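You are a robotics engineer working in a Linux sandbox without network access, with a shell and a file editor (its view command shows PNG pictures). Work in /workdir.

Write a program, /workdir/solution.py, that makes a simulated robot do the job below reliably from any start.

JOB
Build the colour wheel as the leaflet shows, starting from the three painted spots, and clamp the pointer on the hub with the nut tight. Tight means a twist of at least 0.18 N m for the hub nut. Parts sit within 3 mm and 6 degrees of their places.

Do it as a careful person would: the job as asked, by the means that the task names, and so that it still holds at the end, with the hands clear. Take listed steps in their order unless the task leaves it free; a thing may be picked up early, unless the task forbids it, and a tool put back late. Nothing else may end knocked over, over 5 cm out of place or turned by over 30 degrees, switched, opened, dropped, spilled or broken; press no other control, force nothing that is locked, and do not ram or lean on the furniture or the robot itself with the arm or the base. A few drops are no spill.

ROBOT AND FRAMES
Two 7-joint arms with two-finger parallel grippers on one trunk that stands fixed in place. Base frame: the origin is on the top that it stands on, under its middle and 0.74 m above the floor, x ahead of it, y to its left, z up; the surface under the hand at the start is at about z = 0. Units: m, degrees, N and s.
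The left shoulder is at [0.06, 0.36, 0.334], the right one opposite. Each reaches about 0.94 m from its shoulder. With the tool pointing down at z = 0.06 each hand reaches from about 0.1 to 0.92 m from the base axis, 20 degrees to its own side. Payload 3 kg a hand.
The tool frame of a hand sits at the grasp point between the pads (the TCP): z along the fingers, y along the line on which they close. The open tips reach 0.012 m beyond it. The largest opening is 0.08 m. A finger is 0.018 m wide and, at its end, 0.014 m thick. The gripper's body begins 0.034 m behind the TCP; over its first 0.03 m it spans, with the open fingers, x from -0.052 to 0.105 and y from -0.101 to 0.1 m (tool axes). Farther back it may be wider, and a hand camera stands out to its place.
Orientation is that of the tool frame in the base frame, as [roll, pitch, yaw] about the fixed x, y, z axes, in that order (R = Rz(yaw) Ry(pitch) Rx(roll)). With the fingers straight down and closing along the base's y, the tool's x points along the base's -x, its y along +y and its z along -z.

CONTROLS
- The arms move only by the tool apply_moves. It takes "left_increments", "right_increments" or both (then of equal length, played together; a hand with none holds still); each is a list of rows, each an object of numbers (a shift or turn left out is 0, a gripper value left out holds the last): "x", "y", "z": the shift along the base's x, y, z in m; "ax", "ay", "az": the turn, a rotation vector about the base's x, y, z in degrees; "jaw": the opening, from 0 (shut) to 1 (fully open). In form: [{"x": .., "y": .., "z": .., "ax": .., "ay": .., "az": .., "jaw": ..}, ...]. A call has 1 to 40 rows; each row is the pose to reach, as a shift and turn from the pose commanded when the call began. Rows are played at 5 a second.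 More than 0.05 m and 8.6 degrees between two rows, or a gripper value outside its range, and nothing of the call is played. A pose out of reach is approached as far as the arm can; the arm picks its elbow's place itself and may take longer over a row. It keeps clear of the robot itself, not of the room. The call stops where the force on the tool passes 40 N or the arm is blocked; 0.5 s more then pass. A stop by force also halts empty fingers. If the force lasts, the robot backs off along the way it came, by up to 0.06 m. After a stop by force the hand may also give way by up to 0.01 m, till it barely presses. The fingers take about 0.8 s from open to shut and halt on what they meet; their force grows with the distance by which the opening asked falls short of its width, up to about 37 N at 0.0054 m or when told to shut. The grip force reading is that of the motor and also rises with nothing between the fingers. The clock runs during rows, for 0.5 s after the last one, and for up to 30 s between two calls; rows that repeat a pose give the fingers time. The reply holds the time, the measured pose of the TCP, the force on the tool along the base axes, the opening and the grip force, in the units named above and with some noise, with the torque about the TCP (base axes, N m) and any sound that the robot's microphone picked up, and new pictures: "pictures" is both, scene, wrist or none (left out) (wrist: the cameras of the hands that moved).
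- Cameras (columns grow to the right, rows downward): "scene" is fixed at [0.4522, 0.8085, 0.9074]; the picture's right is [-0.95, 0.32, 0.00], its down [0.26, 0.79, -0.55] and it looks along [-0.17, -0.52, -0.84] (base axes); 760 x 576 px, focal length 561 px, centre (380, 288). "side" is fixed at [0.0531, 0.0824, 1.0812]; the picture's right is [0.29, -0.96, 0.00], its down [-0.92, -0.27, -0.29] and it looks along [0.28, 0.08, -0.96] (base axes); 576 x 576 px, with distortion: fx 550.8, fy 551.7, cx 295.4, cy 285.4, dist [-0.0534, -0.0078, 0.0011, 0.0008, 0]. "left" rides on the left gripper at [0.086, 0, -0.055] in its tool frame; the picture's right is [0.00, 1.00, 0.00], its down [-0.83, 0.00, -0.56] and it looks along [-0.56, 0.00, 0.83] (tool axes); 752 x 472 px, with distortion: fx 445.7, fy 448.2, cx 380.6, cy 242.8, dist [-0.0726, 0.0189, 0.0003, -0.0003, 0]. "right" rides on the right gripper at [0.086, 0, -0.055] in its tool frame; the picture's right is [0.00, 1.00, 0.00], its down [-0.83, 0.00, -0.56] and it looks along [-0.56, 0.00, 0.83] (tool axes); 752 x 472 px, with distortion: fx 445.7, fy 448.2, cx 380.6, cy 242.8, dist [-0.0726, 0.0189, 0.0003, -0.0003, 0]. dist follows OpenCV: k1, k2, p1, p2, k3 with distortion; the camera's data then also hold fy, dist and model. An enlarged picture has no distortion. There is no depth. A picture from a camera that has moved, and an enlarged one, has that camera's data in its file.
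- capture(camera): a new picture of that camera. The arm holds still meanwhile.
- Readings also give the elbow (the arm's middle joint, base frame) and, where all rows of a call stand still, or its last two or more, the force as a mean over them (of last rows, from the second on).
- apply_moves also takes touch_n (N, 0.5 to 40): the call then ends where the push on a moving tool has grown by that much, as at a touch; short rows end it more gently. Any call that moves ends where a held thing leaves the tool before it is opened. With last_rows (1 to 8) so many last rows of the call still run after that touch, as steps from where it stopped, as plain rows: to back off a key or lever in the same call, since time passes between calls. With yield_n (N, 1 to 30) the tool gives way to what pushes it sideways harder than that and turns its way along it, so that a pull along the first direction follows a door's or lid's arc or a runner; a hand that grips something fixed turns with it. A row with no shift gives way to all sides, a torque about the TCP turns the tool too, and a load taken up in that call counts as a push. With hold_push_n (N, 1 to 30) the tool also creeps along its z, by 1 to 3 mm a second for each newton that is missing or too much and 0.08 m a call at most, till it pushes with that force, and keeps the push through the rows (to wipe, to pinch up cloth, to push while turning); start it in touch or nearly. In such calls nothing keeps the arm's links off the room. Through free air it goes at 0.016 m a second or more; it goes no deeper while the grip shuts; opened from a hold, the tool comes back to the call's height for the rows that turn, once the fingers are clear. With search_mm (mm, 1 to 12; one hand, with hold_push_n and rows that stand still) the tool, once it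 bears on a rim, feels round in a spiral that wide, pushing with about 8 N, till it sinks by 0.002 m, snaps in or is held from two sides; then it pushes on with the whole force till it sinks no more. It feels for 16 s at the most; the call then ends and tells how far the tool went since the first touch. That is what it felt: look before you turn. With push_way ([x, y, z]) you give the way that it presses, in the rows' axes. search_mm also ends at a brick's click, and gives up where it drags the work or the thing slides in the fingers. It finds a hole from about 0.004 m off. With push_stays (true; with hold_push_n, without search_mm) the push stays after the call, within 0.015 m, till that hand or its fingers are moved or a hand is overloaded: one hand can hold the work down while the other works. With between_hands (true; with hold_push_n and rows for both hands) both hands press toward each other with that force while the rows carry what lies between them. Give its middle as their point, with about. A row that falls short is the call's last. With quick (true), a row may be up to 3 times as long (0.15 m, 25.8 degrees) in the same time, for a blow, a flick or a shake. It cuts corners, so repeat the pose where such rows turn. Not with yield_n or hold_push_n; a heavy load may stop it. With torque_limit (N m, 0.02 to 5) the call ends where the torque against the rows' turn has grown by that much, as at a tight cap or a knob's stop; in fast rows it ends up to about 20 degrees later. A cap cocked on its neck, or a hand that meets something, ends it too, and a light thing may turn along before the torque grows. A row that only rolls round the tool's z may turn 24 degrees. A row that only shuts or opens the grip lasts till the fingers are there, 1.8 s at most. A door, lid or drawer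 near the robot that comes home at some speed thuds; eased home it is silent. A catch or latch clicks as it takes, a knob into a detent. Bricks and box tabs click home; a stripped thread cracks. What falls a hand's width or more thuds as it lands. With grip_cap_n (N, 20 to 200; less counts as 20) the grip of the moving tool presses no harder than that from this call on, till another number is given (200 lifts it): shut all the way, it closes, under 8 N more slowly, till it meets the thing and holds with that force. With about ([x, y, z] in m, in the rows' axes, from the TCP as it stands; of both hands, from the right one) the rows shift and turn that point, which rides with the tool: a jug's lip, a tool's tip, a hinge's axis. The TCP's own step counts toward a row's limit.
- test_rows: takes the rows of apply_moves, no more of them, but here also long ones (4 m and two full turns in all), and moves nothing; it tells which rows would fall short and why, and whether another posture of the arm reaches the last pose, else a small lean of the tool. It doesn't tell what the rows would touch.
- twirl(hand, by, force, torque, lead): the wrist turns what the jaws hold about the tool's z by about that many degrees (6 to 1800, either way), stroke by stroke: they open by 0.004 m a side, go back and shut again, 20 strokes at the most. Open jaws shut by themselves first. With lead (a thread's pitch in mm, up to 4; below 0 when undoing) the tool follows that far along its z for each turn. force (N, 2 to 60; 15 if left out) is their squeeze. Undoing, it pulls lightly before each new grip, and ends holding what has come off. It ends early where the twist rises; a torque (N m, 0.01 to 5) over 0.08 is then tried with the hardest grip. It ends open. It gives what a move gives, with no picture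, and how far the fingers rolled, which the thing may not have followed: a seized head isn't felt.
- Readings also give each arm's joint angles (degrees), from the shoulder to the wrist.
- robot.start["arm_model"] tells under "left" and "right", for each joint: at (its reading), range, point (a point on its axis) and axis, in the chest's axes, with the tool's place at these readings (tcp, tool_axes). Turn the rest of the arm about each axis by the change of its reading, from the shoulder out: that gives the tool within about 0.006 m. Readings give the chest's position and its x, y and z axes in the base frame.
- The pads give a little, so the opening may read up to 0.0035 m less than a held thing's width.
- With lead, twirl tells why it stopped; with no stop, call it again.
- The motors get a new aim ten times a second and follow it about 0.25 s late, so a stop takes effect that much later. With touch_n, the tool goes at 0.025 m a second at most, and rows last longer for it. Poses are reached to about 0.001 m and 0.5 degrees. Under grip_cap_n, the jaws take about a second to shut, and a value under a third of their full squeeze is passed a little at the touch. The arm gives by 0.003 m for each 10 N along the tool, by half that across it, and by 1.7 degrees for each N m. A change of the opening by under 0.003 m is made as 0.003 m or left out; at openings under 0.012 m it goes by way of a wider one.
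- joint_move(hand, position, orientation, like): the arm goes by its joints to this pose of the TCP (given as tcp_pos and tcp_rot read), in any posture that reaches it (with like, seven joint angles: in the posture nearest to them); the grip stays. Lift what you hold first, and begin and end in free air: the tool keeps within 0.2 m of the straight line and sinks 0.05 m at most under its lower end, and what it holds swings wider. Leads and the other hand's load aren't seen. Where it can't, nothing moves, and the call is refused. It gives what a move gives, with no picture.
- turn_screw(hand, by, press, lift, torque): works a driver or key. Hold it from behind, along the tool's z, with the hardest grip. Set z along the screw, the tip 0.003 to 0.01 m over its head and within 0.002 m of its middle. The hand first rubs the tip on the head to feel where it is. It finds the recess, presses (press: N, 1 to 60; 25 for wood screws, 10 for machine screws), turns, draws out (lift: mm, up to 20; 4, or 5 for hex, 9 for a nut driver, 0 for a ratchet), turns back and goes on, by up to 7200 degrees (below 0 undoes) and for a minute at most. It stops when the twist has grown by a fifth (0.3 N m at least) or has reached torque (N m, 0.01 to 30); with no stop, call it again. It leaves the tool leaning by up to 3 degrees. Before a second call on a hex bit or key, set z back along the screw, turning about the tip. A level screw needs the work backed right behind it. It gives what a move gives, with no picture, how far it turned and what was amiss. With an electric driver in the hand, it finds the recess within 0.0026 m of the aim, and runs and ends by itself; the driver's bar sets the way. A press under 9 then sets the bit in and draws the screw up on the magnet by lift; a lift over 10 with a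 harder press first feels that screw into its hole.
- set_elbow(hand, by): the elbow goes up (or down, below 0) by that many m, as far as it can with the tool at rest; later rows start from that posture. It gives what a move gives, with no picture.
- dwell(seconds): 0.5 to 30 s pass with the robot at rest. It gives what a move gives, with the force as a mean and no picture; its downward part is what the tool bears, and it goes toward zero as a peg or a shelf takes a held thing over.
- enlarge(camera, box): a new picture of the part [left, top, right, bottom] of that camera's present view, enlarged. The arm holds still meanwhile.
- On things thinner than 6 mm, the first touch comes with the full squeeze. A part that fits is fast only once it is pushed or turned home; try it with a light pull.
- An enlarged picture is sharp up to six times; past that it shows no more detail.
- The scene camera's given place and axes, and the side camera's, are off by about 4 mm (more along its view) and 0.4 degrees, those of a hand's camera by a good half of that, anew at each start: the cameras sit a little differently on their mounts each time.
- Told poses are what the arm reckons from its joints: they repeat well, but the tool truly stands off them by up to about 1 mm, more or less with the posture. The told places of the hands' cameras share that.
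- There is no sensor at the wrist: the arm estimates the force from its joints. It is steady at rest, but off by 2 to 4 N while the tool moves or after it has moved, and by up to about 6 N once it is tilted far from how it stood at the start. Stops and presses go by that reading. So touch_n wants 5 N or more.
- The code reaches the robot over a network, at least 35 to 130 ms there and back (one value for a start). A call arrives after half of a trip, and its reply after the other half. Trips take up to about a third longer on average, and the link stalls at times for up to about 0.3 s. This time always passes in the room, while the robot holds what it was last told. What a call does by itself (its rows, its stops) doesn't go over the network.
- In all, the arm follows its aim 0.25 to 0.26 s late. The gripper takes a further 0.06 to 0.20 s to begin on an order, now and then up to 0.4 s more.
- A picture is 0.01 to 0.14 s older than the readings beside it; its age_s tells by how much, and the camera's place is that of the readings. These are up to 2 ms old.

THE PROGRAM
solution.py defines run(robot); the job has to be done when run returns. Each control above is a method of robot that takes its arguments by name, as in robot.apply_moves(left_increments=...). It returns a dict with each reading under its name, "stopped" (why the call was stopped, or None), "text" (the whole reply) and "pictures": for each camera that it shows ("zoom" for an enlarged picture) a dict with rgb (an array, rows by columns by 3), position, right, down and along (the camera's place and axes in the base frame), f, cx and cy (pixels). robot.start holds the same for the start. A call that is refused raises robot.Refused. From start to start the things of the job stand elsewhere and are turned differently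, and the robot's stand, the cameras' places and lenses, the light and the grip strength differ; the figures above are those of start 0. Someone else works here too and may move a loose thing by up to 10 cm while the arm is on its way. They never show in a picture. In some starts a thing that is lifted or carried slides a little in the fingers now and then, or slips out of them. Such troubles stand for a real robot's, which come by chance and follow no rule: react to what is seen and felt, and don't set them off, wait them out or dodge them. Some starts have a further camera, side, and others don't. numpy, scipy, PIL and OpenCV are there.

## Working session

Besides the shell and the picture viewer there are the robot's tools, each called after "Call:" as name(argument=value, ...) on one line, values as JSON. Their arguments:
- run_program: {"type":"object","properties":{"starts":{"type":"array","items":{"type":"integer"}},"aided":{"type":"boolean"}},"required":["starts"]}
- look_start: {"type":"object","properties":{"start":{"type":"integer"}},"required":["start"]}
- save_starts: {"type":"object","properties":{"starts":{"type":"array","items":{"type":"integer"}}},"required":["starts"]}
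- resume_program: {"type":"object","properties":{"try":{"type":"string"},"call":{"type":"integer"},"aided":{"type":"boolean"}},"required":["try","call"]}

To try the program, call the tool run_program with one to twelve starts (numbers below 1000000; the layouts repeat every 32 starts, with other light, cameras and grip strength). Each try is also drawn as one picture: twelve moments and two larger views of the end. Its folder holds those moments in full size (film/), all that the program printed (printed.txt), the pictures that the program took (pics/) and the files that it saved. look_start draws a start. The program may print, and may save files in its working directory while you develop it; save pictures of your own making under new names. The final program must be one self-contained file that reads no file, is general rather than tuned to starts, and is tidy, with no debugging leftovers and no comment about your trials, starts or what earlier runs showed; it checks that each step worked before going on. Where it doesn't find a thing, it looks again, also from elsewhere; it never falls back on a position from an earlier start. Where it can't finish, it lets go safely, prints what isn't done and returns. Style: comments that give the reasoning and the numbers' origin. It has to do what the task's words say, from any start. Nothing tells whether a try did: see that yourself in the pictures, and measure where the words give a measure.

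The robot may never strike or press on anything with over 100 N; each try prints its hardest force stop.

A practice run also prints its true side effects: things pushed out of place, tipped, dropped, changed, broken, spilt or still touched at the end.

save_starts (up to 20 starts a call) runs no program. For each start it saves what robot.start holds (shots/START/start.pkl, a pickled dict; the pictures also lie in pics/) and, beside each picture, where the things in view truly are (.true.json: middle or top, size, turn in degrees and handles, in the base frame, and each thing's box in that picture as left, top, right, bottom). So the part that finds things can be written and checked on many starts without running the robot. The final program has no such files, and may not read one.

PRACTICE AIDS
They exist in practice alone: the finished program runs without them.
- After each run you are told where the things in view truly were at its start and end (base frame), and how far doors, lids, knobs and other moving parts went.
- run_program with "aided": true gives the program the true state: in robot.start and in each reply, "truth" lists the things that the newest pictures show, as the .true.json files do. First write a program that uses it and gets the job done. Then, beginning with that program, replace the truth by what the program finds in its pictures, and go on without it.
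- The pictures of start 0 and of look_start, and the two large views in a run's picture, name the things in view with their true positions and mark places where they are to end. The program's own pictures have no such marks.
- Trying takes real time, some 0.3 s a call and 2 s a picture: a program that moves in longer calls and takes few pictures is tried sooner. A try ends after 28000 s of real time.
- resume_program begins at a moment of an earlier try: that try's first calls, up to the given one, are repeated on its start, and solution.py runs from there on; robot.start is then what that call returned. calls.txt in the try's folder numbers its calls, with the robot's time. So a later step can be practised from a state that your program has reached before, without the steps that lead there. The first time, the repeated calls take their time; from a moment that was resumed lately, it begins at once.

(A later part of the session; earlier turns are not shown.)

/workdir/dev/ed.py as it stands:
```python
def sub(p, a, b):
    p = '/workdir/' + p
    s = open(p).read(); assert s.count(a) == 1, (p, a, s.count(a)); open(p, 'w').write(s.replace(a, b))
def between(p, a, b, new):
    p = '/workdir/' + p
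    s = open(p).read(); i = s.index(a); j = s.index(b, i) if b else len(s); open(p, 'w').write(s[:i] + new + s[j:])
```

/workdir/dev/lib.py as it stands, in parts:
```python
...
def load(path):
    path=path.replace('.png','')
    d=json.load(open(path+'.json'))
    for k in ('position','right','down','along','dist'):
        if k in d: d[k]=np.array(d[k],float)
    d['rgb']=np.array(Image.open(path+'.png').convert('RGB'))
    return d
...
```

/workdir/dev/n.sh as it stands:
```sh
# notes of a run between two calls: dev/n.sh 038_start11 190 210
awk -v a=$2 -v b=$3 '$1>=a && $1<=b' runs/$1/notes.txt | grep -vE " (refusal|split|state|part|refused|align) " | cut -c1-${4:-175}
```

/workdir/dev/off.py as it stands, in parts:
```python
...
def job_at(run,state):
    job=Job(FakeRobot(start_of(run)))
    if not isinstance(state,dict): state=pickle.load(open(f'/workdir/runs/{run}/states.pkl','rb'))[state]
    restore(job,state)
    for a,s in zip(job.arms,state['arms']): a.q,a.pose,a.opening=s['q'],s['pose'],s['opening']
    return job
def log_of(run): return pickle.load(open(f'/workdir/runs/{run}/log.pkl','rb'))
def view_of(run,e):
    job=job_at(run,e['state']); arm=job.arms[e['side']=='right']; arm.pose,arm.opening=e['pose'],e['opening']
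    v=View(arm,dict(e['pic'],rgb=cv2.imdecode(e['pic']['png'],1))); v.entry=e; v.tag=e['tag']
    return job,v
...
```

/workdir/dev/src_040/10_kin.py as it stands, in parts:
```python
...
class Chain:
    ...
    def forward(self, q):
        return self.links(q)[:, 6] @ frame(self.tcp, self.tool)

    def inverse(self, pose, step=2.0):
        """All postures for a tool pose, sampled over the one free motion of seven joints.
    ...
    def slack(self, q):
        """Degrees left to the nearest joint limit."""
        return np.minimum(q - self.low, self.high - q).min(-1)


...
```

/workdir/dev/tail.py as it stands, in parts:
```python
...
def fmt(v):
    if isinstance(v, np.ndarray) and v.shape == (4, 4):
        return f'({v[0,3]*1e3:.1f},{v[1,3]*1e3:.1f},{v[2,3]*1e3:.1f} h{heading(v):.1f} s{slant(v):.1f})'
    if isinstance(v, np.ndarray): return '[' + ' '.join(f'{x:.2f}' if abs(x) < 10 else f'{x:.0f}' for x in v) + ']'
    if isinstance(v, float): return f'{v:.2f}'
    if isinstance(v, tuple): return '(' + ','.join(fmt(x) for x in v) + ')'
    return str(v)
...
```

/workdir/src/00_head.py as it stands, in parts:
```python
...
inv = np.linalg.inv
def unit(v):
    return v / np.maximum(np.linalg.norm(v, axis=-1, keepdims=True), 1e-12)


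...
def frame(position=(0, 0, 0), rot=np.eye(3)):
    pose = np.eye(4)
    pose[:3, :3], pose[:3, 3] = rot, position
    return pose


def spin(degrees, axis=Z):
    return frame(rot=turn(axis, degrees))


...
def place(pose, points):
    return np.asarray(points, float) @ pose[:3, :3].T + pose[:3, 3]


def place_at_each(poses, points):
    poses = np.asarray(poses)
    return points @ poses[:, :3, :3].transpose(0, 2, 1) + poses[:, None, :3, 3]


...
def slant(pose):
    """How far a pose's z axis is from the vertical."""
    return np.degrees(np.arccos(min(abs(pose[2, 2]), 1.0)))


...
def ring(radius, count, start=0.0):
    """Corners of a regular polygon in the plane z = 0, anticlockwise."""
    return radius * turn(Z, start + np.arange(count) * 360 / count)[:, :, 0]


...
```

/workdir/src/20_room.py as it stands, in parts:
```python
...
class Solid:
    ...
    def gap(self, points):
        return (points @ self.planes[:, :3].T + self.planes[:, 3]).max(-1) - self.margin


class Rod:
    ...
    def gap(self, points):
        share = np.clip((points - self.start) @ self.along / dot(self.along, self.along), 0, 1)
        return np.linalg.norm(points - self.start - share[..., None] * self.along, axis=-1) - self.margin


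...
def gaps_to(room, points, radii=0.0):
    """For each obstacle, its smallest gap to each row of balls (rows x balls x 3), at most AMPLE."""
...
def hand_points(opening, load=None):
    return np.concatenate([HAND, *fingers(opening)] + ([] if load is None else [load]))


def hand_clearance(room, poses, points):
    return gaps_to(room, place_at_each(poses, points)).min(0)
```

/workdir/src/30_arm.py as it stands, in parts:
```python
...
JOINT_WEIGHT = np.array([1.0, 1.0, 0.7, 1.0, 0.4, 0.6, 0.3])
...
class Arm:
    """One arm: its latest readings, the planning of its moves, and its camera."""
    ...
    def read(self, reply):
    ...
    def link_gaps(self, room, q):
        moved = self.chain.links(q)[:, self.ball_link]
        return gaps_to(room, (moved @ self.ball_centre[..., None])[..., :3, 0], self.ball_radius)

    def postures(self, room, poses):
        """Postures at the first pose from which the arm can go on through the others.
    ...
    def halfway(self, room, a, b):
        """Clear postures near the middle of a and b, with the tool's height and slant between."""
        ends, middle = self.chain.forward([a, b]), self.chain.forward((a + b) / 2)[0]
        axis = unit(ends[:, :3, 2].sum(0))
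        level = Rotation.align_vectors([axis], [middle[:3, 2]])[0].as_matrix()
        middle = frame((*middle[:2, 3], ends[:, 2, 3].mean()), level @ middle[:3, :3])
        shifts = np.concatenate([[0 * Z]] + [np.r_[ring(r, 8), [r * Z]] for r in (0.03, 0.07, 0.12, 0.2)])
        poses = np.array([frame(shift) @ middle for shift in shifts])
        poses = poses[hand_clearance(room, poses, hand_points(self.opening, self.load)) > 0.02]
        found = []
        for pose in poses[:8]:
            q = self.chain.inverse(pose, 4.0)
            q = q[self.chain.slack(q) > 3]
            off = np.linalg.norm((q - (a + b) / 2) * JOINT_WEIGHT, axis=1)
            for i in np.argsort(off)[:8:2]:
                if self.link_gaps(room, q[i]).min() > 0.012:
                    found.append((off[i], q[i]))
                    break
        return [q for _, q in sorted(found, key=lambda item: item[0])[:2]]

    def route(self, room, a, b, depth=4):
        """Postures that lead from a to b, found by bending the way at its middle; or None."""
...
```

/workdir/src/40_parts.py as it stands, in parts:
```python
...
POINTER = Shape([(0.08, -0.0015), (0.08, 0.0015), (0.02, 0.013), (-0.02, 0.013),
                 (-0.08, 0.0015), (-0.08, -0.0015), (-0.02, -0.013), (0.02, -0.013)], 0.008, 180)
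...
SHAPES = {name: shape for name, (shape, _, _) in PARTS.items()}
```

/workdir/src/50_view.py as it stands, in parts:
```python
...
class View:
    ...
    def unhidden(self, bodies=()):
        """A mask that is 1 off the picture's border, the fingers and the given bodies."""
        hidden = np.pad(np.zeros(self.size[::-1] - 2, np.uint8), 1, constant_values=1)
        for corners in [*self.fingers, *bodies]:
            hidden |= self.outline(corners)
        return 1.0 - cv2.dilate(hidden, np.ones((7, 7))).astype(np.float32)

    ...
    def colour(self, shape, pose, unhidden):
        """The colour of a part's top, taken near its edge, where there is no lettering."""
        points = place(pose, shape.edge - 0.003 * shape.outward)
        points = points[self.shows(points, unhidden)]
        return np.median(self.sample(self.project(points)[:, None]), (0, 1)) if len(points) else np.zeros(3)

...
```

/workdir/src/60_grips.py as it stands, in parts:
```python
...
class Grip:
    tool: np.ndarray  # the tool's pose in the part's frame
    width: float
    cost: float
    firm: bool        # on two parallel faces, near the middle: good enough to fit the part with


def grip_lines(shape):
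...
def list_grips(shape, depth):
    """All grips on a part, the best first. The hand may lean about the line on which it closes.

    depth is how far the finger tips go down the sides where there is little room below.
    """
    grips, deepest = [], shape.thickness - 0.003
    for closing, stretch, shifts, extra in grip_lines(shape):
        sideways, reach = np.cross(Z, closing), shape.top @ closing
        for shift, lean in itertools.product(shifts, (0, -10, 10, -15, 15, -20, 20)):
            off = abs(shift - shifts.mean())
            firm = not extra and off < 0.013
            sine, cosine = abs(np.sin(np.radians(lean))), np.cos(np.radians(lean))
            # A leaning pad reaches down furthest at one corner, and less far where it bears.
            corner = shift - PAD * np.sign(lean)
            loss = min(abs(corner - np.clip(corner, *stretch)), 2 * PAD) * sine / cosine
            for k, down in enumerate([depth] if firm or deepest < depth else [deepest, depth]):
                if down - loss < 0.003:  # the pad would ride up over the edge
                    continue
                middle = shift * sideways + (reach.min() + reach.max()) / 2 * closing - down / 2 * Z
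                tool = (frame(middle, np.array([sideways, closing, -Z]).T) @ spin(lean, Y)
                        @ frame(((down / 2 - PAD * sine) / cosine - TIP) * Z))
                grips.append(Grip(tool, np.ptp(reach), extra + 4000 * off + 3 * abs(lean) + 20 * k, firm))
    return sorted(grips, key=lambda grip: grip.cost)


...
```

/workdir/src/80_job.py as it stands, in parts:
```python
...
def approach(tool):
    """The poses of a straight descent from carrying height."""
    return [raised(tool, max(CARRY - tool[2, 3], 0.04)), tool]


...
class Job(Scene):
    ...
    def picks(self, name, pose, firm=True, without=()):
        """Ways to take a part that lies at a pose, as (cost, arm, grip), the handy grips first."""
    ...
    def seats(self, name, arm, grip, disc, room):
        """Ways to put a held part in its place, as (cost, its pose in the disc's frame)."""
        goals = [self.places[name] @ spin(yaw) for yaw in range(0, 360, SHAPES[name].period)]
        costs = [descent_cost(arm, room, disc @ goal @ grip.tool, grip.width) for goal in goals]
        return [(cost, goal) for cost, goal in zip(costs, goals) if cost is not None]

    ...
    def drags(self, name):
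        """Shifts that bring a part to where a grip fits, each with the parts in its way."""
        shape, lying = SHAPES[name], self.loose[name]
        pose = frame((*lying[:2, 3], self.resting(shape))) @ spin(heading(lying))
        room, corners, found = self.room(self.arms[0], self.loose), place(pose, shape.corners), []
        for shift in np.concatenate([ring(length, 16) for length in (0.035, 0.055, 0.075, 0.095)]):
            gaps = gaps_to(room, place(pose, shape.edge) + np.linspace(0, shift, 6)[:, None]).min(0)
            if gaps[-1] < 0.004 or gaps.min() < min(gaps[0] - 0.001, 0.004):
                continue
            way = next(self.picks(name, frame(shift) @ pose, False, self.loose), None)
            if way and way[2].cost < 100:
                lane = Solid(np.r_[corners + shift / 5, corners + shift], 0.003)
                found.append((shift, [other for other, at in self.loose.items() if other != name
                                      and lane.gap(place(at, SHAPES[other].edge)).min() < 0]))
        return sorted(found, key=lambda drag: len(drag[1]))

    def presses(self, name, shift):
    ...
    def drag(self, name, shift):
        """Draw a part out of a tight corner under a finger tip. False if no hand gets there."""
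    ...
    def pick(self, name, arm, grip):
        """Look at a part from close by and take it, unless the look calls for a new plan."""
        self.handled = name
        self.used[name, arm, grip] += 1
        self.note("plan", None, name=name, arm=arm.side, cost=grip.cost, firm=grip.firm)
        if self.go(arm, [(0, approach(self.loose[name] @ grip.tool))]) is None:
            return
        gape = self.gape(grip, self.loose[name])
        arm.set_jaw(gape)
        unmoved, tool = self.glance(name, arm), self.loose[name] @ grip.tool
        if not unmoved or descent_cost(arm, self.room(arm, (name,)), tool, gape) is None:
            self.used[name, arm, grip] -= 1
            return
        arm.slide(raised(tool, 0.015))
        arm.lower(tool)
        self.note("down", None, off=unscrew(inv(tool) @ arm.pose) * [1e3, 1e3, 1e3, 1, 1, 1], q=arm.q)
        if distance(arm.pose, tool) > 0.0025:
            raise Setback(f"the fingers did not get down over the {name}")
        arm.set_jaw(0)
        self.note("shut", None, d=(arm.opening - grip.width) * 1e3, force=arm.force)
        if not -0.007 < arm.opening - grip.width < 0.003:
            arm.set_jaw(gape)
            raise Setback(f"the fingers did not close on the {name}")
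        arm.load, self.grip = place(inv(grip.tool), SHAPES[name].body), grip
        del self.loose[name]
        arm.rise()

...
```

```bash
cd /workdir && grep -h " drag \| dragged \| pressed " runs/0{3[6-9],4[0-6]}_start*/notes.txt | cut -c1-150 | head -80; grep -h "part name=pointer" runs/046_start29/notes.txt | head -5; grep -h leaflet runs/046_start29/notes.txt
```

```text
59 146s c57 drag name=blue arm=left shift=[45 0.00 0.00] tool=(264.4,-258.1,29.3 h76.0 s0.0)
64 154s c59 dragged off=[-2.42 -1.66 0.52 0.90 -0.10 0.10] force=[-4.70 1.00 9.50]
278 490s c91 drag name=blue-violet arm=left shift=[25 0.00 0.00] tool=(199.0,527.1,29.6 h172.0 s0.0)
283 498s c92 dragged off=[1.19 -1.28 1.18 1.20 0.00 0.30] force=[-8.50 0.80 9.50]
303 582s c128 drag name=blue-violet arm=left shift=[45 0.00 0.00] tool=(216.0,539.3,32.1 h156.0 s0.0)
311 609s c138 drag name=blue-violet arm=left shift=[45 0.00 0.00] tool=(197.7,545.2,28.5 h180.0 s0.0)
319 636s c148 drag name=blue-violet arm=left shift=[45 0.00 0.00] tool=(237.5,478.3,27.0 h76.0 s0.0)
324 645s c149 dragged off=[4.05 -11 0.17 2.50 -0.18 -3.60] force=[5.00 -11 23]
77 179s c57 drag name=blue arm=left shift=[45 0.00 0.00] tool=(247.6,-224.3,29.5 h-52.0 s0.0)
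82 188s c59 dragged off=[0.48 2.68 1.86 -1.00 -0.00 0.20] force=[-5.10 0.60 11]
146 333s c82 drag name=yellow arm=left shift=[32 32 0.00] tool=(203.9,511.4,26.8 h-12.0 s0.0)
151 342s c83 dragged off=[-0.27 0.00 -0.70 -0.20 0.00 0.00] force=[0.10 -0.20 -0.90]
512 948s c130 drag name=lilac arm=left shift=[32 -32 0.00] tool=(127.6,-110.6,29.1 h172.0 s0.0)
517 956s c130 dragged off=[1.11 -1.68 13 -0.00 0.10 0.20] force=[-5.00 3.00 10]
95 222s c76 drag name=yellow arm=left shift=[35 0.00 0.00] tool=(181.9,446.4,34.9 h-0.0 s20.6)
99 228s c77 pressed left=0.05 force=[-1.20 -1.30 3.60]
101 231s c77 dragged off=[-2.08 -0.64 -0.05] force=[-6.50 0.20 13] q=[-18 27 10 152 150 -24 20]
266 512s c97 drag name=blue-violet arm=left shift=[25 25 0.00] tool=(97.2,534.6,33.7 h36.0 s20.1)
270 518s c98 pressed left=-8.48 force=[-1.00 -2.80 5.40]
446 903s c235 drag name=pointer arm=left shift=[35 0.00 0.00] tool=(410.4,49.7,24.9 h174.0 s20.1)
450 908s c236 pressed left=2.70 force=[2.10 -0.80 1.70]
452 911s c236 dragged off=[-0.19 -0.37 2.40] force=[-2.00 -1.00 5.60] q=[38 31 -0.60 123 13 45 19]
372 641s c101 drag name=pointer arm=left shift=[25 25 0.00] tool=(490.2,526.9,35.0 h168.0 s20.1)
376 646s c102 pressed left=0.39 force=[-0.80 -0.40 5.00]
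378 650s c102 dragged off=[0.04 0.55 -1.21] force=[-0.30 0.10 0.30] q=[-25 28 8.90 134 86 3.90 -115]
529 1101s c329 drag name=pointer arm=left shift=[13 32 0.00] tool=(496.4,448.5,37.4 h174.0 s20.1)
533 1107s c330 pressed left=-4.66 force=[1.80 0.80 12]
539 1122s c335 drag name=pointer arm=left shift=[13 32 0.00] tool=(500.5,548.5,40.2 h174.0 s20.1)
543 1127s c335 pressed left=-7.64 force=[1.50 -1.90 3.20]
563 1170s c344 drag name=pointer arm=left shift=[0.00 35 0.00] tool=(507.3,450.1,29.9 h174.0 s20.1)
567 1175s c344 pressed left=-2.44 force=[0.30 -0.70 3.60]
569 1178s c344 dragged off=[0.97 -0.28 -2.14] force=[0.60 -3.80 9.20] q=[-32 30 3.60 146 -45 -16 10]
494 960s c203 drag name=pointer arm=left shift=[35 0.00 0.00] tool=(421.2,107.4,28.0 h168.0 s20.1)
416 720s c105 drag name=pointer arm=left shift=[25 25 0.00] tool=(474.2,427.1,36.3 h174.0 s20.1)
420 726s c105 pressed left=-0.80 force=[1.70 -1.50 2.30]
422 729s c105 dragged off=[-0.15 0.53 -2.90] force=[-0.50 -0.30 3.20] q=[-23 27 -2.00 149 -46 -18 15]
434 768s c125 drag name=pointer arm=left shift=[13 32 0.00] tool=(496.3,444.4,33.8 h174.0 s20.1)
438 773s c125 pressed left=-2.69 force=[2.20 -0.40 3.60]
440 776s c126 dragged off=[3.08 0.56 -4.99] force=[1.90 -1.40 1.20] q=[-33 30 7.10 147 -36 -16 2.30]
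448 801s c137 drag name=pointer arm=left shift=[13 32 0.00] tool=(496.9,452.0,34.0 h174.0 s20.1)
452 807s c138 pressed left=-2.35 force=[1.00 -1.60 12]
86 188s c60 drag name=yellow arm=left shift=[35 0.00 0.00] tool=(177.3,446.8,32.5 h-0.0 s20.1)
90 194s c60 pressed left=-0.61 force=[-0.50 -0.50 4.70]
92 197s c60 dragged off=[-0.74 0.27 -0.11] force=[-5.30 0.80 8.00] q=[-25 28 14 152 150 -24 17]
281 535s c87 drag name=blue-violet arm=left shift=[35 0.00 0.00] tool=(101.5,537.6,34.0 h-150.0 s20.1)
285 540s c88 pressed left=-2.13 force=[-0.70 -2.10 3.90]
287 544s c88 dragged off=[-0.57 -0.05 -2.23] force=[-5.00 -2.80 12] q=[-58 28 9.10 149 151 -24 -171]
36 69s c42 part name=pointer pose=(470.0,480.8,28.2 h89.1 s13.5) cost=0.37 q=1.20 tone=(-36.96,0.04)
209 392s c72 part name=pointer pose=(475.4,479.2,19.7 h89.9 s3.2) cost=-1.55 q=1.15 tone=(-13.10,0.04)
249 460s c80 part name=pointer pose=(476.4,479.3,19.0 h89.0 s1.3) cost=-1.21 q=1.20 tone=(12.23,0.08)
406 694s c95 part name=pointer pose=(475.7,480.2,20.6 h89.9 s0.9) cost=-1.39 q=1.14 tone=(3.21,0.06)
415 709s c97 part name=pointer pose=(475.6,476.8,20.3 h86.7 s1.9) cost=0.44 q=1.17 tone=(-40.00,0.04)
17 34s c3 leaflet pose=(530.0,279.0,4.3 h-0.9 s29.9)
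```

```bash
cd /workdir && sh dev/n.sh 041_start29 36 110 170 | grep -vE " (disc|fits) " | head -50; cat dev/x1.py; for s in 040_start29 040_start61 042_start29; do echo $s; grep -A12 "plan name=pointer" runs/$s/notes.txt | grep -vE " (disc|fits|part|state|refusal|split) " | cut -c1-150 | head -14; done
```

```text
36 71s c52 plan name=pointer arm=left cost=141.00 firm=False
40 108s c54 pick name=pointer q=0.98 pose=(475.7,482.6,19.8 h89.6 s0.0)
42 112s c54 down off=[0.45 -0.34 -0.22 0.07 0.10 0.12] q=[-20 23 -0.30 140 35 26 36]
43 113s c54 shut d=-1.00 force=[1.50 -0.30 2.20]
47 117s c54 carried cost=141 q=1.00 d=[-1.74 -0.22 0.80 -0.04 0.95 -0.48] opening=25.00
49 120s c54 put left=-2.70
51 122s c56 plan name=pointer arm=left cost=150.00 firm=False
54 127s c57 pick name=pointer q=1.00 pose=(477.2,481.3,19.3 h94.5 s0.0)
54 127s c57 not taken cost=150
54 127s c58 plan name=pointer arm=left cost=174.00 firm=False
57 132s c60 pick name=pointer q=0.95 pose=(477.1,479.5,20.6 h94.5 s0.0)
59 137s c60 down off=[-0.89 0.06 0.15 -0.27 -0.10 -0.17] q=[-24 23 3.80 143 25 19 50]
60 138s c60 shut d=-4.80 force=[0.70 -0.30 1.90]
64 141s c60 carried cost=174 q=1.00 d=[-0.30 -0.40 0.43 0.01 1.41 0.16] opening=21.20
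66 145s c60 stopped why=stopped in row 8 (left hand): the force on the tool changed by as much as was asked; the commanded pose now lies on the row's line, as far along a
66 145s c60 put left=1.05
68 147s c60 plan name=pointer arm=left cost=132.00 firm=False
71 150s c62 pick name=pointer q=0.96 pose=(477.0,479.8,20.7 h94.6 s0.0)
73 155s c62 down off=[0.12 0.17 0.69 0.21 0.00 0.52] q=[-25 24 3.50 140 40 28 35]
74 156s c62 shut d=-1.00 force=[-0.30 -0.40 2.10]
78 160s c62 carried cost=132 q=1.00 d=[0.47 -0.29 0.40 -0.05 1.12 0.02] opening=25.00
80 163s c62 stopped why=stopped in row 8 (left hand): the force on the tool changed by as much as was asked; the commanded pose now lies on the row's line, as far along a
80 163s c62 put left=0.88
82 166s c63 plan name=pointer arm=left cost=144.00 firm=False
85 169s c64 pick name=pointer q=0.97 pose=(476.7,479.6,21.0 h94.3 s0.0)
87 174s c64 down off=[-0.38 0.39 -0.01 0.10 0.00 0.24] q=[-21 23 0.10 146 0.00 11 73]
88 175s c64 shut d=-4.60 force=[-0.20 -0.30 2.80]
92 178s c64 carried cost=144 q=1.00 d=[-0.09 -0.16 -0.46 0.06 1.07 0.01] opening=21.40
94 182s c64 put left=1.63
96 184s c65 plan name=pointer arm=left cost=126.00 firm=False
99 188s c66 pick name=pointer q=0.97 pose=(477.5,479.7,20.8 h94.2 s0.0)
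101 192s c66 down off=[0.32 -0.89 -0.50 0.04 -0.00 -0.24] q=[-22 23 2.90 143 28 19 49]
102 193s c66 shut d=-1.00 force=[1.00 0.00 1.50]
106 197s c67 carried cost=126 q=1.00 d=[0.29 0.04 -0.45 0.07 1.34 -1.31] opening=25.00
108 200s c67 put left=1.55
110 202s c67 plan name=pointer arm=left cost=141.00 firm=False
def go_on(self):
    for count in (5, 6):
        while self.attempt(self.work_on, STEPS[4:count]):
            pass
Job.go_on = go_on
040_start29
392 671s c95 plan name=pointer arm=left cost=141.00 firm=False
395 676s c95 pick name=pointer q=0.97 pose=(475.4,480.3,20.9 h89.9 s0.0)
397 679s c95 down off=[-0.29 -0.26 -0.09 -0.17 -0.20 -0.11] q=[-23 23 2.70 141 31 25 40]
398 680s c95 stopped why=stopped in row 1 (left hand): the force on the tool passed its limit at 59 N (the readings are from after the stop); the comm
398 680s c95 shut d=-26.00 force=[0.80 0.00 2.10]
399 682s c95 SETBACK why=the fingers did not close on the pointer
404 690s c99 plan name=pointer arm=left cost=132.00 firm=False
409 697s c99 pick name=pointer q=0.97 pose=(479.0,478.2,20.3 h93.4 s0.0)
411 701s c99 down off=[-0.20 0.22 -0.72 -0.08 -0.20 0.23] q=[-26 23 5.10 140 37 28 37]
412 702s c99 shut d=-1.20 force=[1.60 -0.80 2.00]
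419 713s c100 stopped why=stopped in row 9 (left hand): the force on the tool changed by as much as was asked; the commanded pose now lies on the row'
419 713s c100 put name=pointer pose=(394.7,-60.0,12.2 h0.0 s0.0) left=-0.47
421 715s c101 plan name=pointer arm=right cost=0.00 firm=True
425 723s c101 pick name=pointer q=1.00 pose=(394.3,-59.8,12.8 h-0.3 s0.0)
040_start61
388 655s c100 plan name=pointer arm=left cost=156.00 firm=False
392 660s c101 pick name=pointer q=1.00 pose=(474.9,479.6,21.1 h89.8 s0.0)
394 663s c101 down off=[-0.33 -0.05 0.57 -0.07 0.10 -0.08] q=[-23 24 0.70 139 37 31 33]
395 664s c101 stopped why=stopped in row 1 (left hand): the force on the tool passed its limit at 66 N (the readings are from after the stop); the com
395 664s c101 shut d=-26.00 force=[0.10 0.60 -0.60]
396 666s c101 SETBACK why=the fingers did not close on the pointer
402 676s c104 plan name=pointer arm=left cost=132.00 firm=False
406 682s c104 pick name=pointer q=0.97 pose=(488.1,472.5,20.9 h95.7 s0.0)
408 685s c105 down off=[0.04 -0.18 -0.53 -0.22 -0.00 0.06] q=[-22 24 1.80 139 41 29 38]
409 686s c105 shut d=-1.00 force=[0.70 0.30 -0.50]
416 697s c106 stopped why=stopped in row 9 (left hand): the force on the tool changed by as much as was asked; the commanded pose now lies on the row'
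416 697s c106 put name=pointer pose=(394.2,-60.0,12.8 h0.0 s0.0) left=-0.20
418 700s c106 plan name=pointer arm=right cost=0.00 firm=True
422 708s c106 pick name=pointer q=1.00 pose=(394.8,-60.6,13.3 h-0.5 s0.0)
042_start29
502 914s c134 plan name=pointer arm=left cost=150.00 firm=False
505 919s c134 pick name=pointer q=0.95 pose=(475.3,480.1,20.7 h89.8 s0.0)
507 922s c134 down off=[-0.76 -0.47 0.10 -0.20 -0.30 0.03] q=[-23 23 2.60 142 24 20 46]
508 923s c134 shut d=-2.50 force=[0.70 -0.30 2.10]
509 925s c134 stopped why=stopped in row 2 (left hand): the held thing left the tool; the commanded pose is now the measured one
510 926s c134 stopped why=stopped in row 2 (left hand): the held thing left the tool; the commanded pose is now the measured one
514 932s c137 plan name=pointer arm=left cost=84.00 firm=True
518 939s c138 pick name=pointer q=0.96 pose=(478.0,497.7,20.5 h88.4 s0.0)
520 942s c138 down off=[-0.32 0.36 -0.31 -0.18 -0.20 -0.06] q=[-24 24 2.10 138 35 31 34]
521 943s c138 shut d=-1.00 force=[1.10 0.50 2.20]
525 948s c138 held name=pointer q=0.96 pose=(355.2,198.2,74.7 h-0.3 s2.7) d=[-0.32 0.07 -3.87 0.00 -2.87 -0.20]
526 949s c138 align off=[-0.37 -0.21 -0.14 0.07 -0.24 0.08]
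526 949s c138 DROP name=pointer where=low at=(366.9,198.4,81.0 h179.9 s22.8)
```

```bash
cd /workdir && cat > dev/t31.py <<'E'
# collect route problems with a load from logged states
exec(open('dev/off.py').read())
out=[]
for run in sorted(os.listdir('runs')):
    if run[:3] not in ('046','042'): continue
    S=pickle.load(open(f'runs/{run}/states.pkl','rb'))
    for n in sorted(S):
        if not any(a['load'] is not None for a in S[n]['arms']): continue
        S[n].setdefault('upturned',False)
        job=job_at(run,S[n]); arm=job.busy
        if arm is None or arm.load is None: continue
        room=job.room(arm); name=job.handled
        goals=[]
        for c,goal in job.seats(name,arm,job.grip,job.disc,room)[:2]:
            goals+=[q for cost,q in arm.postures(room,approach(job.disc@goal@job.grip.tool))]
        res=[bool(arm.route(room,arm.q,q)) for q in goals]
        out.append((run,n,S[n],goals,res))
        if goals and not res[0]: print(run,n,name,arm.q,res,flush=True)
pickle.dump(out,open('dev/routes.pkl','wb'))
print(len(out),sum(len(o[3]) for o in out),sum(sum(o[4]) for o in out), sum(1 for o in out if o[3] and not any(o[4])))
E
time python3 dev/t31.py
```

```text
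042_start13 240 red-violet [  7.8   0.9 -14.9 166.6   2.4  12.6 -99.2] [False, True]
042_start19 144 violet [ 47.4  17.1   3.9 141.  -45.9  16.8 -89.6] [False, False]
042_start20 443 rose [-23.3   5.5  -2.3 163.3  47.5   1.8 -53.5] [False, True]
042_start29 81 blue [ 63.9  30.8  10.2 116.2   8.7  33.1 -92.7] [False, True]
042_start29 303 red-violet [  9.3   0.7 -16.7 166.8   0.   12.5 -97.4] [False, True]
042_start6 238 blue-violet [ 39.2  20.1 -59.6 161.6 132.   -2.5 -60.2] [False, True]
042_start6 329 rose [-30.1   8.6  -4.7 154.1   3.1  17.5  52.2] [False, True]
046_start1 195 red-violet [-38.3  26.6  -1.9 122.5   1.3  31.  -58.7] [False, True]
046_start1 300 rose [-40.6  11.7   2.5 149.   -1.5  19.5 -66. ] [False, True]
046_start11 60 blue [ 73.2  31.4  -0.7 113.9   0.7  34.8  83.5] [False, True]
046_start11 210 red-violet [ -32.5   11.5   -1.9  149.2    1.4   19.3 -121.1] [False, True]
046_start19 142 violet [ 47.8  17.8   3.1 139.6 -61.6  17.6 -75. ] [False, True]
046_start19 351 rose [ -42.2    4.4    5.8  161.1   -2.1   14.5 -123.2] [False, True]
046_start2 62 blue [  69.    15.5  -35.2  156.4 -156.6  -27.6   -8.1] [False, True]
046_start2 328 red-violet [ -5.3   0.7  -2.3 166.5   0.5  13.1 -98.1] [False, True]
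046_start20 142 green [  85.9   18.4  -23.7  143.8 -157.3  -28.9 -159.1] [False, False]
046_start24 224 red-violet [ -40.1    7.2   -1.6  156.4    0.5   16.4 -138.2] [False, True]
046_start24 245 blue-violet [ -56.    13.3   27.3  154.3  152.4  -25.  -185.9] [False, True]
046_start27 45 yellow [-47.1  16.2  51.4 160.6 156.2 -26.   32.6] [False, True, False]
046_start29 64 blue [ 63.3  30.9  10.9 116.4   8.2  32.6 -92.8] [False, True]
046_start29 235 red-violet [ -5.6   0.9  -2.  166.7  -0.3  12.3 -97.3] [False, True]
046_start3 227 red-violet [ 30.1   0.5 -35.8 167.4   1.6  12.2 -97.5] [False, True]
046_start3 351 lilac [  89.8   19.5  -33.1  140.5 -154.2  -25.1 -126. ] [False, False]
046_start3 352 lilac [ 100.4   14.8  -42.8  140.2 -159.7  -30.4 -119.8] [False, False]
046_start6 325 peach [ 33.2  30.5   2.2 113.6   5.3  44.  -70.2] [False, False]
046_start6 357 rose [ -35.5    8.6    0.3  154.3    0.6   17.  -126.1] [False, True]
450 1054 974 5
real	2m14.726s
user	2m12.514s
sys	0m0.582s
```

```bash
cd /workdir && cat > dev/t32.py <<'E'
exec(open('dev/off.py').read())
P=pickle.load(open('dev/routes.pkl','rb'))
def why(self,room,a,b):
    q = np.linspace(a, b, 3 + int(np.abs((b - a) * JOINT_WEIGHT).max() / 1.5))
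    poses = self.chain.forward(q); r=[]
    for track in (poses[:, 2, 3], poses[:, 2, 2]):
        d=track - np.linspace(track[0], track[-1], len(q)); r.append(round(float(d[np.abs(d).argmax()]),3))
    hand = place_at_each(poses, hand_points(self.opening, self.load))
    gaps = np.minimum(gaps_to(room, hand), self.link_gaps(room, q))
    before, after = np.maximum.accumulate(gaps, 1), np.maximum.accumulate(gaps[:, ::-1], 1)[:, ::-1]
    bad=gaps-np.minimum(np.minimum(before, after) - 0.002, 0.012)
    return r,[(int(i),round(gaps[i].min()*1e3)) for i in np.nonzero(bad.min(1)<0)[0]]
for run,n,S,goals,res in P:
    if goals and not res[0]:
        job=job_at(run,S); arm=job.busy; room=job.room(arm)
        print(run,n,arm.side,fmt(arm.pose),fmt(arm.chain.forward(goals[0])[0]),'\n   ',arm.q.round(),goals[0].round(),why(arm,room,arm.q,goals[0]),len(arm.halfway(room,arm.q,goals[0])))
E
python3 dev/t32.py
```

```text
042_start13 240 left (395.7,404.8,84.6 h90.3 s0.3) (262.8,147.2,85.0 h-60.0 s0.2) 
    [  8.   1. -15. 167.   2.  13. -99.] [ 17.  18.  36. 145. 154. -23.  16.] ([0.014, 0.043], [(18, 7)]) 2
042_start19 144 left (350.2,-36.7,85.8 h-4.3 s14.7) (222.3,261.3,85.0 h91.6 s15.4) 
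    [ 47.  17.   4. 141. -46.  17. -90.] [  48.   13.    3.  157.  156.  -25. -194.] ([0.013, 0.019], [(18, 8)]) 2
042_start20 443 left (360.4,571.9,85.4 h-160.5 s10.0) (257.1,284.5,85.0 h-49.9 s9.9) 
    [-23.   6.  -2. 163.  48.   2. -54.] [  2.  14.  30. 154. 157. -26.   4.] ([-0.005, 0.014], [(18, 10)]) 2
042_start29 81 left (210.9,-222.2,84.8 h21.9 s10.0) (303.7,293.9,85.0 h29.9 s9.9) 
    [ 64.  31.  10. 116.   9.  33. -93.] [  19.   16.  -15.  147. -158.  -27.   14.] ([0.012, 0.075], [(18, 4)]) 2
042_start29 303 left (395.0,404.0,84.9 h89.9 s0.2) (263.2,146.6,85.0 h-60.1 s0.2) 
    [  9.   1. -17. 167.   0.  12. -97.] [ 17.  18.  36. 144. 154. -23.  16.] ([0.014, 0.044], [(18, 8)]) 2
042_start6 238 left (234.6,580.6,84.3 h-90.3 s20.1) (264.5,351.7,85.0 h68.7 s19.9) 
    [ 39.  20. -60. 162. 132.  -2. -60.] [ -26.   15.    2.  156. -148.  -27.   14.] ([-0.011, 0.019], [(18, 9)]) 2
042_start6 329 left (394.1,596.5,85.3 h-90.2 s0.3) (342.5,256.6,85.0 h158.8 s0.1) 
    [-30.   9.  -5. 154.   3.  18.  52.] [  -7.   18.   34.  143.  154.  -24. -152.] ([0.012, 0.055], [(18, 6)]) 2
046_start1 195 left (495.4,728.9,85.4 h162.4 s0.2) (262.6,245.9,85.0 h-59.8 s0.3) 
    [-38.  27.  -2. 122.   1.  31. -59.] [ -7.  10.  45. 156. 154. -18.   2.] ([0.011, 0.098], [(13, -32), (18, 1)]) 2
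046_start1 300 left (405.3,627.6,84.3 h150.6 s0.1) (331.5,263.6,85.0 h150.1 s0.2) 
    [-41.  12.   2. 149.  -2.  20. -66.] [ -11.   17.   37.  146.  154.  -23. -160.] ([0.012, 0.059], [(18, 6)]) 2
046_start11 60 left (242.3,-221.0,84.2 h-168.6 s0.1) (300.9,291.4,85.0 h-149.9 s0.0) 
    [ 73.  31.  -1. 114.   1.  35.  84.] [  54.   13.  -47.  153. -150.  -20. -170.] ([0.015, 0.123], [(18, 3)]) 2
046_start11 210 left (419.5,607.7,84.8 h94.5 s0.1) (262.5,145.8,85.0 h-59.9 s0.1) 
    [ -32.   12.   -2.  149.    1.   19. -121.] [ 19.  17.  35. 144. 154. -23.  16.] ([0.012, 0.059], [(18, 7)]) 2
046_start19 142 left (354.9,-37.7,84.8 h-4.3 s20.1) (222.1,266.5,85.0 h91.5 s20.2) 
    [ 48.  18.   3. 140. -62.  18. -75.] [  54.   16.   -1.  155.  156.  -28. -192.] ([0.012, -0.039], [(18, 8)]) 2
046_start19 351 left (360.2,577.4,85.0 h91.2 s0.1) (298.7,250.1,85.0 h-47.1 s0.1) 
    [ -42.    4.    6.  161.   -2.   14. -123.] [-11.  15.  44. 151. 151. -21.  12.] ([0.009, 0.04], [(18, 8)]) 2
046_start2 62 right (185.2,-235.4,84.7 h19.2 s14.6) (305.5,295.2,85.0 h29.7 s19.8) 
    [  69.   16.  -35.  156. -157.  -28.   -8.] [  66.   55.    1.   69.   11.   73. -148.] ([-0.033, 0.197], [(15, 9), (16, 5), (26, 1), (27, 1)]) 2
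046_start2 328 left (395.5,405.0,85.2 h89.9 s0.3) (262.0,146.1,85.0 h-60.0 s0.1) 
    [ -5.   1.  -2. 166.   0.  13. -98.] [ 19.  17.  35. 145. 154. -23.  16.] ([0.014, 0.045], [(18, 9)]) 2
046_start20 142 left (146.7,105.3,85.3 h159.1 s8.5) (372.5,383.8,85.0 h149.8 s15.2) 
    [  86.   18.  -24.  144. -157.  -29. -159.] [-43.   1.  40. 162. -16.  31. -18.] ([0.012, 0.025], [(2, 6)]) 2
046_start24 224 left (356.0,624.6,85.0 h84.0 s0.1) (261.3,147.0,85.0 h-60.4 s0.4) 
    [ -40.    7.   -2.  156.    0.   16. -138.] [ 16.  18.  37. 145. 154. -23.  16.] ([0.011, 0.051], [(18, 6)]) 2
046_start24 245 left (217.6,507.6,85.0 h176.8 s10.0) (261.9,256.1,85.0 h-120.1 s10.0) 
    [ -56.   13.   27.  154.  152.  -25. -186.] [   7.   10.    1.  157. -151.  -19. -140.] ([0.071, 0.171], [(13, 10)]) 2
046_start27 45 left (210.2,365.9,84.7 h4.8 s14.8) (447.9,184.3,85.0 h89.1 s14.9) 
    [-47.  16.  51. 161. 156. -26.  33.] [  24.   10.    2.  151.   47.   18. -110.] ([-0.027, -0.032], [(21, 9), (31, 10)]) 2
046_start29 64 left (210.5,-222.4,84.4 h21.5 s10.0) (303.3,293.5,85.0 h30.0 s10.0) 
    [ 63.  31.  11. 116.   8.  33. -93.] [  19.   16.  -15.  147. -158.  -27.   14.] ([0.012, 0.074], [(18, 3)]) 2
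046_start29 235 left (395.9,404.5,84.4 h89.9 s0.1) (262.6,146.9,85.0 h-60.3 s0.2) 
    [ -6.   1.  -2. 167.  -0.  12. -97.] [ 17.  17.  36. 145. 154. -23.  16.] ([0.014, 0.044], [(18, 9)]) 2
046_start3 227 left (392.9,395.9,84.6 h89.8 s0.0) (259.5,136.7,85.0 h-60.3 s0.4) 
    [ 30.   0. -36. 167.   2.  12. -98.] [ 22.  18.  34. 144. 154. -24.  18.] ([0.018, 0.047], [(18, 8)]) 2
046_start3 351 right (201.6,-78.0,85.6 h160.6 s0.1) (307.0,192.0,85.0 h-90.1 s0.3) 
    [  90.   20.  -33.  140. -154.  -25. -126.] [ 66.  31.  -1. 115.   0.  34. -24.] ([0.019, 0.129], []) 2
046_start3 352 right (201.7,-77.4,125.0 h160.7 s0.1) (307.0,192.0,85.0 h-90.1 s0.3) 
    [ 100.   15.  -43.  140. -160.  -30. -120.] [ 66.  31.  -1. 115.   0.  34. -24.] ([0.029, 0.155], []) 2
046_start6 325 right (529.0,-15.2,84.7 h-78.7 s9.3) (373.7,256.5,85.0 h21.3 s0.4) 
    [ 33.  30.   2. 114.   5.  44. -70.] [  63.   43.    1.   93.   -1.   44. -138.] ([-0.0, -0.003], [(13, -18)]) 2
046_start6 357 left (394.7,595.9,84.7 h89.7 s0.3) (330.4,263.5,85.0 h-38.7 s0.1) 
    [ -36.    9.    0.  154.    1.   17. -126.] [-11.  17.  38. 146. 153. -23.  12.] ([0.011, 0.051], [(18, 7)]) 2
```

```bash
cd /workdir && cat > dev/t33.py <<'E'
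exec(open('dev/off.py').read())
P=pickle.load(open('dev/routes.pkl','rb'))
LEE=[0.02,0.1]
def passable(self, room, a, b):
        q = np.linspace(a, b, 3 + int(np.abs((b - a) * JOINT_WEIGHT).max() / 1.5))
        poses = self.chain.forward(q)
        if self.load is not None:
            for track, allowed in ((poses[:, 2, 3], LEE[0]), (poses[:, 2, 2], LEE[1])):
                if np.abs(track - np.linspace(track[0], track[-1], len(q))).max() > allowed:
                    return False
        hand = place_at_each(poses, hand_points(self.opening, self.load))
        gaps = np.minimum(gaps_to(room, hand), self.link_gaps(room, q))
        before, after = np.maximum.accumulate(gaps, 1), np.maximum.accumulate(gaps[:, ::-1], 1)[:, ::-1]
        return gaps[:, -1].min() > -0.01 and np.all(gaps >= np.minimum(np.minimum(before, after) - 0.002, 0.012))
Arm.passable=passable
cases=[(run,n,S,g) for run,n,S,goals,res in P for g,r in zip(goals,res) if not r]
firsts=[i for i,c in enumerate(cases) if any(c[3] is p[3][0] for p in P if p[3])]
print(len(cases),len(firsts))
def test(label,f):
    ok=[];t=time.time();L=[]
    for run,n,S,g in cases:
        job=job_at(run,S); arm=job.busy; w=f(arm,job.room(arm),arm.q,g); ok.append(bool(w)); L+=[len(w)] if w else []
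    ok=np.array(ok); print(label,ok.sum(),ok[firsts].sum(),'len',np.mean(L) if L else 0,'t',round((time.time()-t)/len(cases),2),[(cases[i][0][4:],cases[i][1]) for i in firsts if not ok[i]],flush=True)
if __name__=='__main__':
  for lee in ((0.06,0.35),(0.15,1)):
    LEE[:]=lee; test(str(lee),lambda arm,room,a,b: arm.route(room,a,b))
E
time python3 dev/t33.py
```

```text
80 26
(0.06, 0.35) 33 6 len 2.4545454545454546 t 0.54 [('start13', 240), ('start19', 144), ('start20', 443), ('start29', 81), ('start29', 303), ('start6', 238), ('start6', 329), ('start1', 300), ('start11', 60), ('start11', 210), ('start19', 142), ('start2', 62), ('start2', 328), ('start20', 142), ('start24', 224), ('start24', 245), ('start29', 64), ('start29', 235), ('start3', 227), ('start6', 325)]
(0.15, 1) 33 6 len 2.4545454545454546 t 0.51 [('start13', 240), ('start19', 144), ('start20', 443), ('start29', 81), ('start29', 303), ('start6', 238), ('start6', 329), ('start1', 300), ('start11', 60), ('start11', 210), ('start19', 142), ('start2', 62), ('start2', 328), ('start20', 142), ('start24', 224), ('start24', 245), ('start29', 64), ('start29', 235), ('start3', 227), ('start6', 325)]
real	1m25.170s
user	1m23.263s
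sys	0m0.085s
```

```bash
cd /workdir && cat > dev/t34.py <<'E'
__name__='x'
exec(open('dev/t33.py').read())
OPT=dict(tol=0,n=2,up=(0.03,0.07,0.12,0.2))
def halfway(self, room, a, b):
        ends, middle = self.chain.forward([a, b]), self.chain.forward((a + b) / 2)[0]
        axis = unit(ends[:, :3, 2].sum(0))
        r = Rotation.align_vectors([axis], [middle[:3, 2]])[0].as_rotvec(degrees=True); m=np.linalg.norm(r)
        level = Rotation.from_rotvec(r*max(m-OPT['tol'],0)/max(m,1e-9),degrees=True).as_matrix()
        middle = frame((*middle[:2, 3], ends[:, 2, 3].mean()), level @ middle[:3, :3])
        shifts = np.concatenate([[0 * Z]] + [np.r_[ring(r, 8), [r * Z]] for r in OPT['up']])
        poses = np.array([frame(shift) @ middle for shift in shifts])
        poses = poses[hand_clearance(room, poses, hand_points(self.opening, self.load)) > 0.02]
        found = []
        for pose in poses[:8]:
            q = self.chain.inverse(pose, 4.0)
            q = q[self.chain.slack(q) > 3]
            off = np.linalg.norm((q - (a + b) / 2) * JOINT_WEIGHT, axis=1)
            for i in np.argsort(off)[:8:2]:
                if self.link_gaps(room, q[i]).min() > 0.012:
                    found.append((off[i], q[i]))
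                    break
        return [q for _, q in sorted(found, key=lambda item: item[0])[:OPT['n']]]
Arm.halfway=halfway
for tol,lee in ((180,(0.02,0.1)),(180,(0.06,0.35))):
    LEE[:]=lee; OPT['tol']=tol; test(str((tol,lee)),lambda arm,room,a,b: arm.route(room,a,b))
E
time python3 dev/t34.py
```

```text
80 26
(180, (0.02, 0.1)) 79 26 len 3.8607594936708862 t 0.13 []
(180, (0.06, 0.35)) 79 26 len 3.4683544303797467 t 0.12 []
real	0m20.345s
user	0m20.230s
sys	0m0.114s
```

```bash
cd /workdir && cat > dev/t35.py <<'E'
__name__='x'
src=open('dev/t34.py').read(); exec(src[:src.index('for tol,lee')])
allc=[(run,n,S,goals[0]) for run,n,S,goals,res in P if goals]
jobs=[(job_at(run,S),g) for run,n,S,g in allc]; rooms=[j.room(j.busy) for j,g in jobs]
for tol in (0,15,25,180):
    OPT['tol']=tol; T=[];H=[];N=[];fail=0;t=time.time()
    for (job,g),room in zip(jobs,rooms):
        arm=job.busy; w=arm.route(room,arm.q,g)
        if not w: fail+=1; continue
        q=np.concatenate([np.linspace(a,b,20) for a,b in zip([arm.q]+w,w)]); p=arm.chain.forward(q)
        T.append(max(np.degrees(np.arccos(np.clip(-p[:,2,2],-1,1))))); H.append(p[:,2,3].max()); N.append(len(w))
    print(tol,'fail',fail,'tilt',np.percentile(T,[50,75,90,97,100]),'h',np.percentile(H,[50,90,97,100]),'n',np.mean(N),round(time.time()-t),flush=True)
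E
time python3 dev/t35.py
```

```text
80 26
0 fail 26 tilt [ 0.78 17.54 21.24 24.67 89.64] h [0.09 0.1  0.12 0.24] n 1.594387755102041 36
15 fail 1 tilt [ 1.47 16.53 20.25 23.49 89.64] h [0.09 0.1  0.12 0.24] n 1.6402877697841727 15
25 fail 1 tilt [ 1.47 18.22 22.58 26.03 89.64] h [0.09 0.1  0.12 0.24] n 1.6906474820143884 15
180 fail 1 tilt [ 1.47 18.29 23.22 30.71 89.64] h [0.09 0.11 0.12 0.28] n 1.669064748201439 15
real	1m23.989s
user	1m22.762s
sys	0m0.132s
```

```bash
cd /workdir && cp -r src dev/src_046 && cat dev/ed.py && cat > dev/e1.py <<'E'
exec(open('dev/ed.py').read())
sub('src/30_arm.py','''        """Clear postures near the middle of a and b, with the tool's height and slant between."""
        ends, middle = self.chain.forward([a, b]), self.chain.forward((a + b) / 2)[0]
        axis = unit(ends[:, :3, 2].sum(0))
        level = Rotation.align_vectors([axis], [middle[:3, 2]])[0].as_matrix()
        middle = frame((*middle[:2, 3], ends[:, 2, 3].mean()), level @ middle[:3, :3])
''','''        """Clear postures near the middle of a and b, with the tool's height between theirs."""
        middle = self.chain.forward((a + b) / 2)[0]
        middle[2, 3] = self.chain.forward([a, b])[:, 2, 3].mean()
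''')
sub('src/60_grips.py','''    firm: bool        # on two parallel faces, near the middle: good enough to fit the part with
''','''    firm: bool        # on two parallel faces, near the middle: good enough to fit the part with
    carried: np.ndarray  # the same as tool, once the part has settled against the pads
''')
sub('src/60_grips.py','''                grips.append(Grip(tool, np.ptp(reach), extra + 4000 * off + 3 * abs(lean) + 20 * k, firm))
''','''                grips.append(Grip(tool, np.ptp(reach), extra + 4000 * off + 3 * abs(lean) + 20 * k, firm, tool))
    if shape is POINTER:  # on its rests it leaves the hand room to roll away from the leaflet
        centre = frame(-shape.thickness / 2 * Z)
        grips += [replace(grip, tool=centre @ spin(roll, X) @ inv(centre) @ grip.tool,
                          cost=grip.cost + 5 * abs(roll), firm=False)
                  for grip in grips if grip.cost < 40 for roll in (-7, 7, -12, 12)]
''')
sub('src/80_job.py','''        arm.load, self.grip = place(inv(grip.tool), SHAPES[name].body), grip
''','''        arm.load, self.grip = place(inv(grip.carried), SHAPES[name].body), replace(grip, tool=grip.carried)
''')
sub('src/80_job.py','''        """Shifts that bring a part to where a grip fits, each with the parts in its way."""''',
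'''        """Shifts that bring a part to where a grip fits, each with the parts in its way.

        Free and short ways come first, and among those the ones that lead to the best grip.
        """''')
sub('src/80_job.py','''                found.append((shift, [other for other, at in self.loose.items() if other != name
                                      and lane.gap(place(at, SHAPES[other].edge)).min() < 0]))
        return sorted(found, key=lambda drag: len(drag[1]))
''','''                others = [other for other, at in self.loose.items()
                          if other != name and lane.gap(place(at, SHAPES[other].edge)).min() < 0]
                found.append((1000 * len(others) + 2500 * np.linalg.norm(shift) + way[2].cost, shift, others))
        return [drag[1:] for drag in sorted(found, key=lambda drag: drag[0])]
''')
E
python3 dev/e1.py && cat > dev/t36.py <<'E'
exec(open('dev/off.py').read())
run='046_start29'
S=pickle.load(open(f'runs/{run}/states.pkl','rb'))
for n in [n for n in sorted(S) if 402<n<480]:
    S[n]['grip']=None
    job=job_at(run,S[n]); p=job.loose.get('pointer')
    if p is None: continue
    print(n,fmt(p),[(round(c),a.side,g.cost,g.firm,round(slant(p@g.tool))) for c,a,g in itertools.islice(job.picks('pointer',p,False),4)])
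    if n in (415,429): print([((s*1e3).round()[:2],o) for s,o in job.drags('pointer')[:4]])
# pointer brightness
for run in sorted(os.listdir('runs')):
    if run[:3]!='046': continue
    r=[]
    for e in log_of(run):
        for what,k in e.get('notes',[]):
            if what=='pick' and k['name']=='pointer':
                if e['state']['grip']: e['state']['grip']=None
                job,v=view_of(run,e); r.append(round(float(v.colour(POINTER,k['pose'],v.unhidden()).max()/v.arm.white.max()),2))
    print(run,r)
E
python3 dev/t36.py; cat dev/t27.py
```

```text
def sub(p, a, b):
    p = '/workdir/' + p
    s = open(p).read(); assert s.count(a) == 1, (p, a, s.count(a)); open(p, 'w').write(s.replace(a, b))
def between(p, a, b, new):
    p = '/workdir/' + p
    s = open(p).read(); i = s.index(a); j = s.index(b, i) if b else len(s); open(p, 'w').write(s[:i] + new + s[j:])
403 (476.4,479.3,19.0 h89.0 s1.3) [(46, 'left', np.float64(35.0), False, 8), (48, 'left', np.float64(35.0), False, 8), (71, 'left', np.float64(59.0), False, 8), (72, 'left', np.float64(59.0), False, 8)]
415 (475.6,476.8,20.3 h86.7 s1.9) [(45, 'left', np.float64(35.0), False, 7), (46, 'left', np.float64(35.0), False, 7), (70, 'left', np.float64(59.0), False, 7), (70, 'left', np.float64(59.0), False, 7)]
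[(array([-25.,  25.]), []), (array([-35.,   0.]), []), (array([-25., -25.]), []), (array([-32.,  13.]), [])]
429 (496.7,491.5,25.0 h87.3 s12.7) [(76, 'left', np.float64(60.0), np.True_, 32), (77, 'left', np.float64(60.0), np.True_, 32), (85, 'left', np.float64(60.0), False, 19), (86, 'left', np.float64(60.0), False, 19)]
[(array([13., 32.]), []), (array([ 0., 35.]), []), (array([-13.,  32.]), []), (array([-25.,  25.]), [])]
432 (497.8,494.1,17.8 h90.0 s33.5) []
443 (497.3,502.4,26.1 h93.1 s0.2) [(58, 'left', np.float64(45.0), np.True_, 15), (60, 'left', np.float64(45.0), np.True_, 15), (55, 'left', np.float64(48.0), np.True_, 0), (56, 'left', np.float64(48.0), np.True_, 0)]
446 (498.3,501.7,18.1 h93.0 s25.1) []
459 (494.2,501.1,27.1 h92.0 s4.8) [(59, 'left', np.float64(45.0), np.True_, 17), (61, 'left', np.float64(45.0), np.True_, 17), (56, 'left', np.float64(48.0), np.True_, 5), (57, 'left', np.float64(48.0), np.True_, 5)]
470 (494.1,500.7,27.3 h92.4 s4.5) [(60, 'left', np.float64(45.0), np.True_, 15), (62, 'left', np.float64(45.0), np.True_, 15), (68, 'left', np.float64(54.0), np.True_, 10), (69, 'left', np.float64(54.0), np.True_, 10)]
046_start1 [0.39]
046_start11 [0.25]
046_start19 [0.28]
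046_start2 [0.22]
046_start20 []
046_start24 [0.24]
046_start27 [0.2]
046_start29 [0.22, 0.22, 0.25, 0.3]
046_start3 []
046_start31 [0.36]
046_start6 [0.3]
046_start8 [0.26]
exec(open('dev/off.py').read())
ims=[]
for a in sys.argv[1:]:
  run,name,lo,hi=a.split(':'); R=[]
  for e in log_of(run):
    if not int(lo)<=int(e['tag'])<=int(hi): continue
    job,v=view_of(run,e); job.loose.pop(name,None)
    for m,p in job.patches(v,name): R.append((m+10*np.linalg.norm((p-v.pose)[:2,3]),m,e['tag'],fmt(p)))
  print(a,len(R)); [print('  %.2f %.2f'%r[:2],*r[2:]) for r in sorted(R)[:4]]
```

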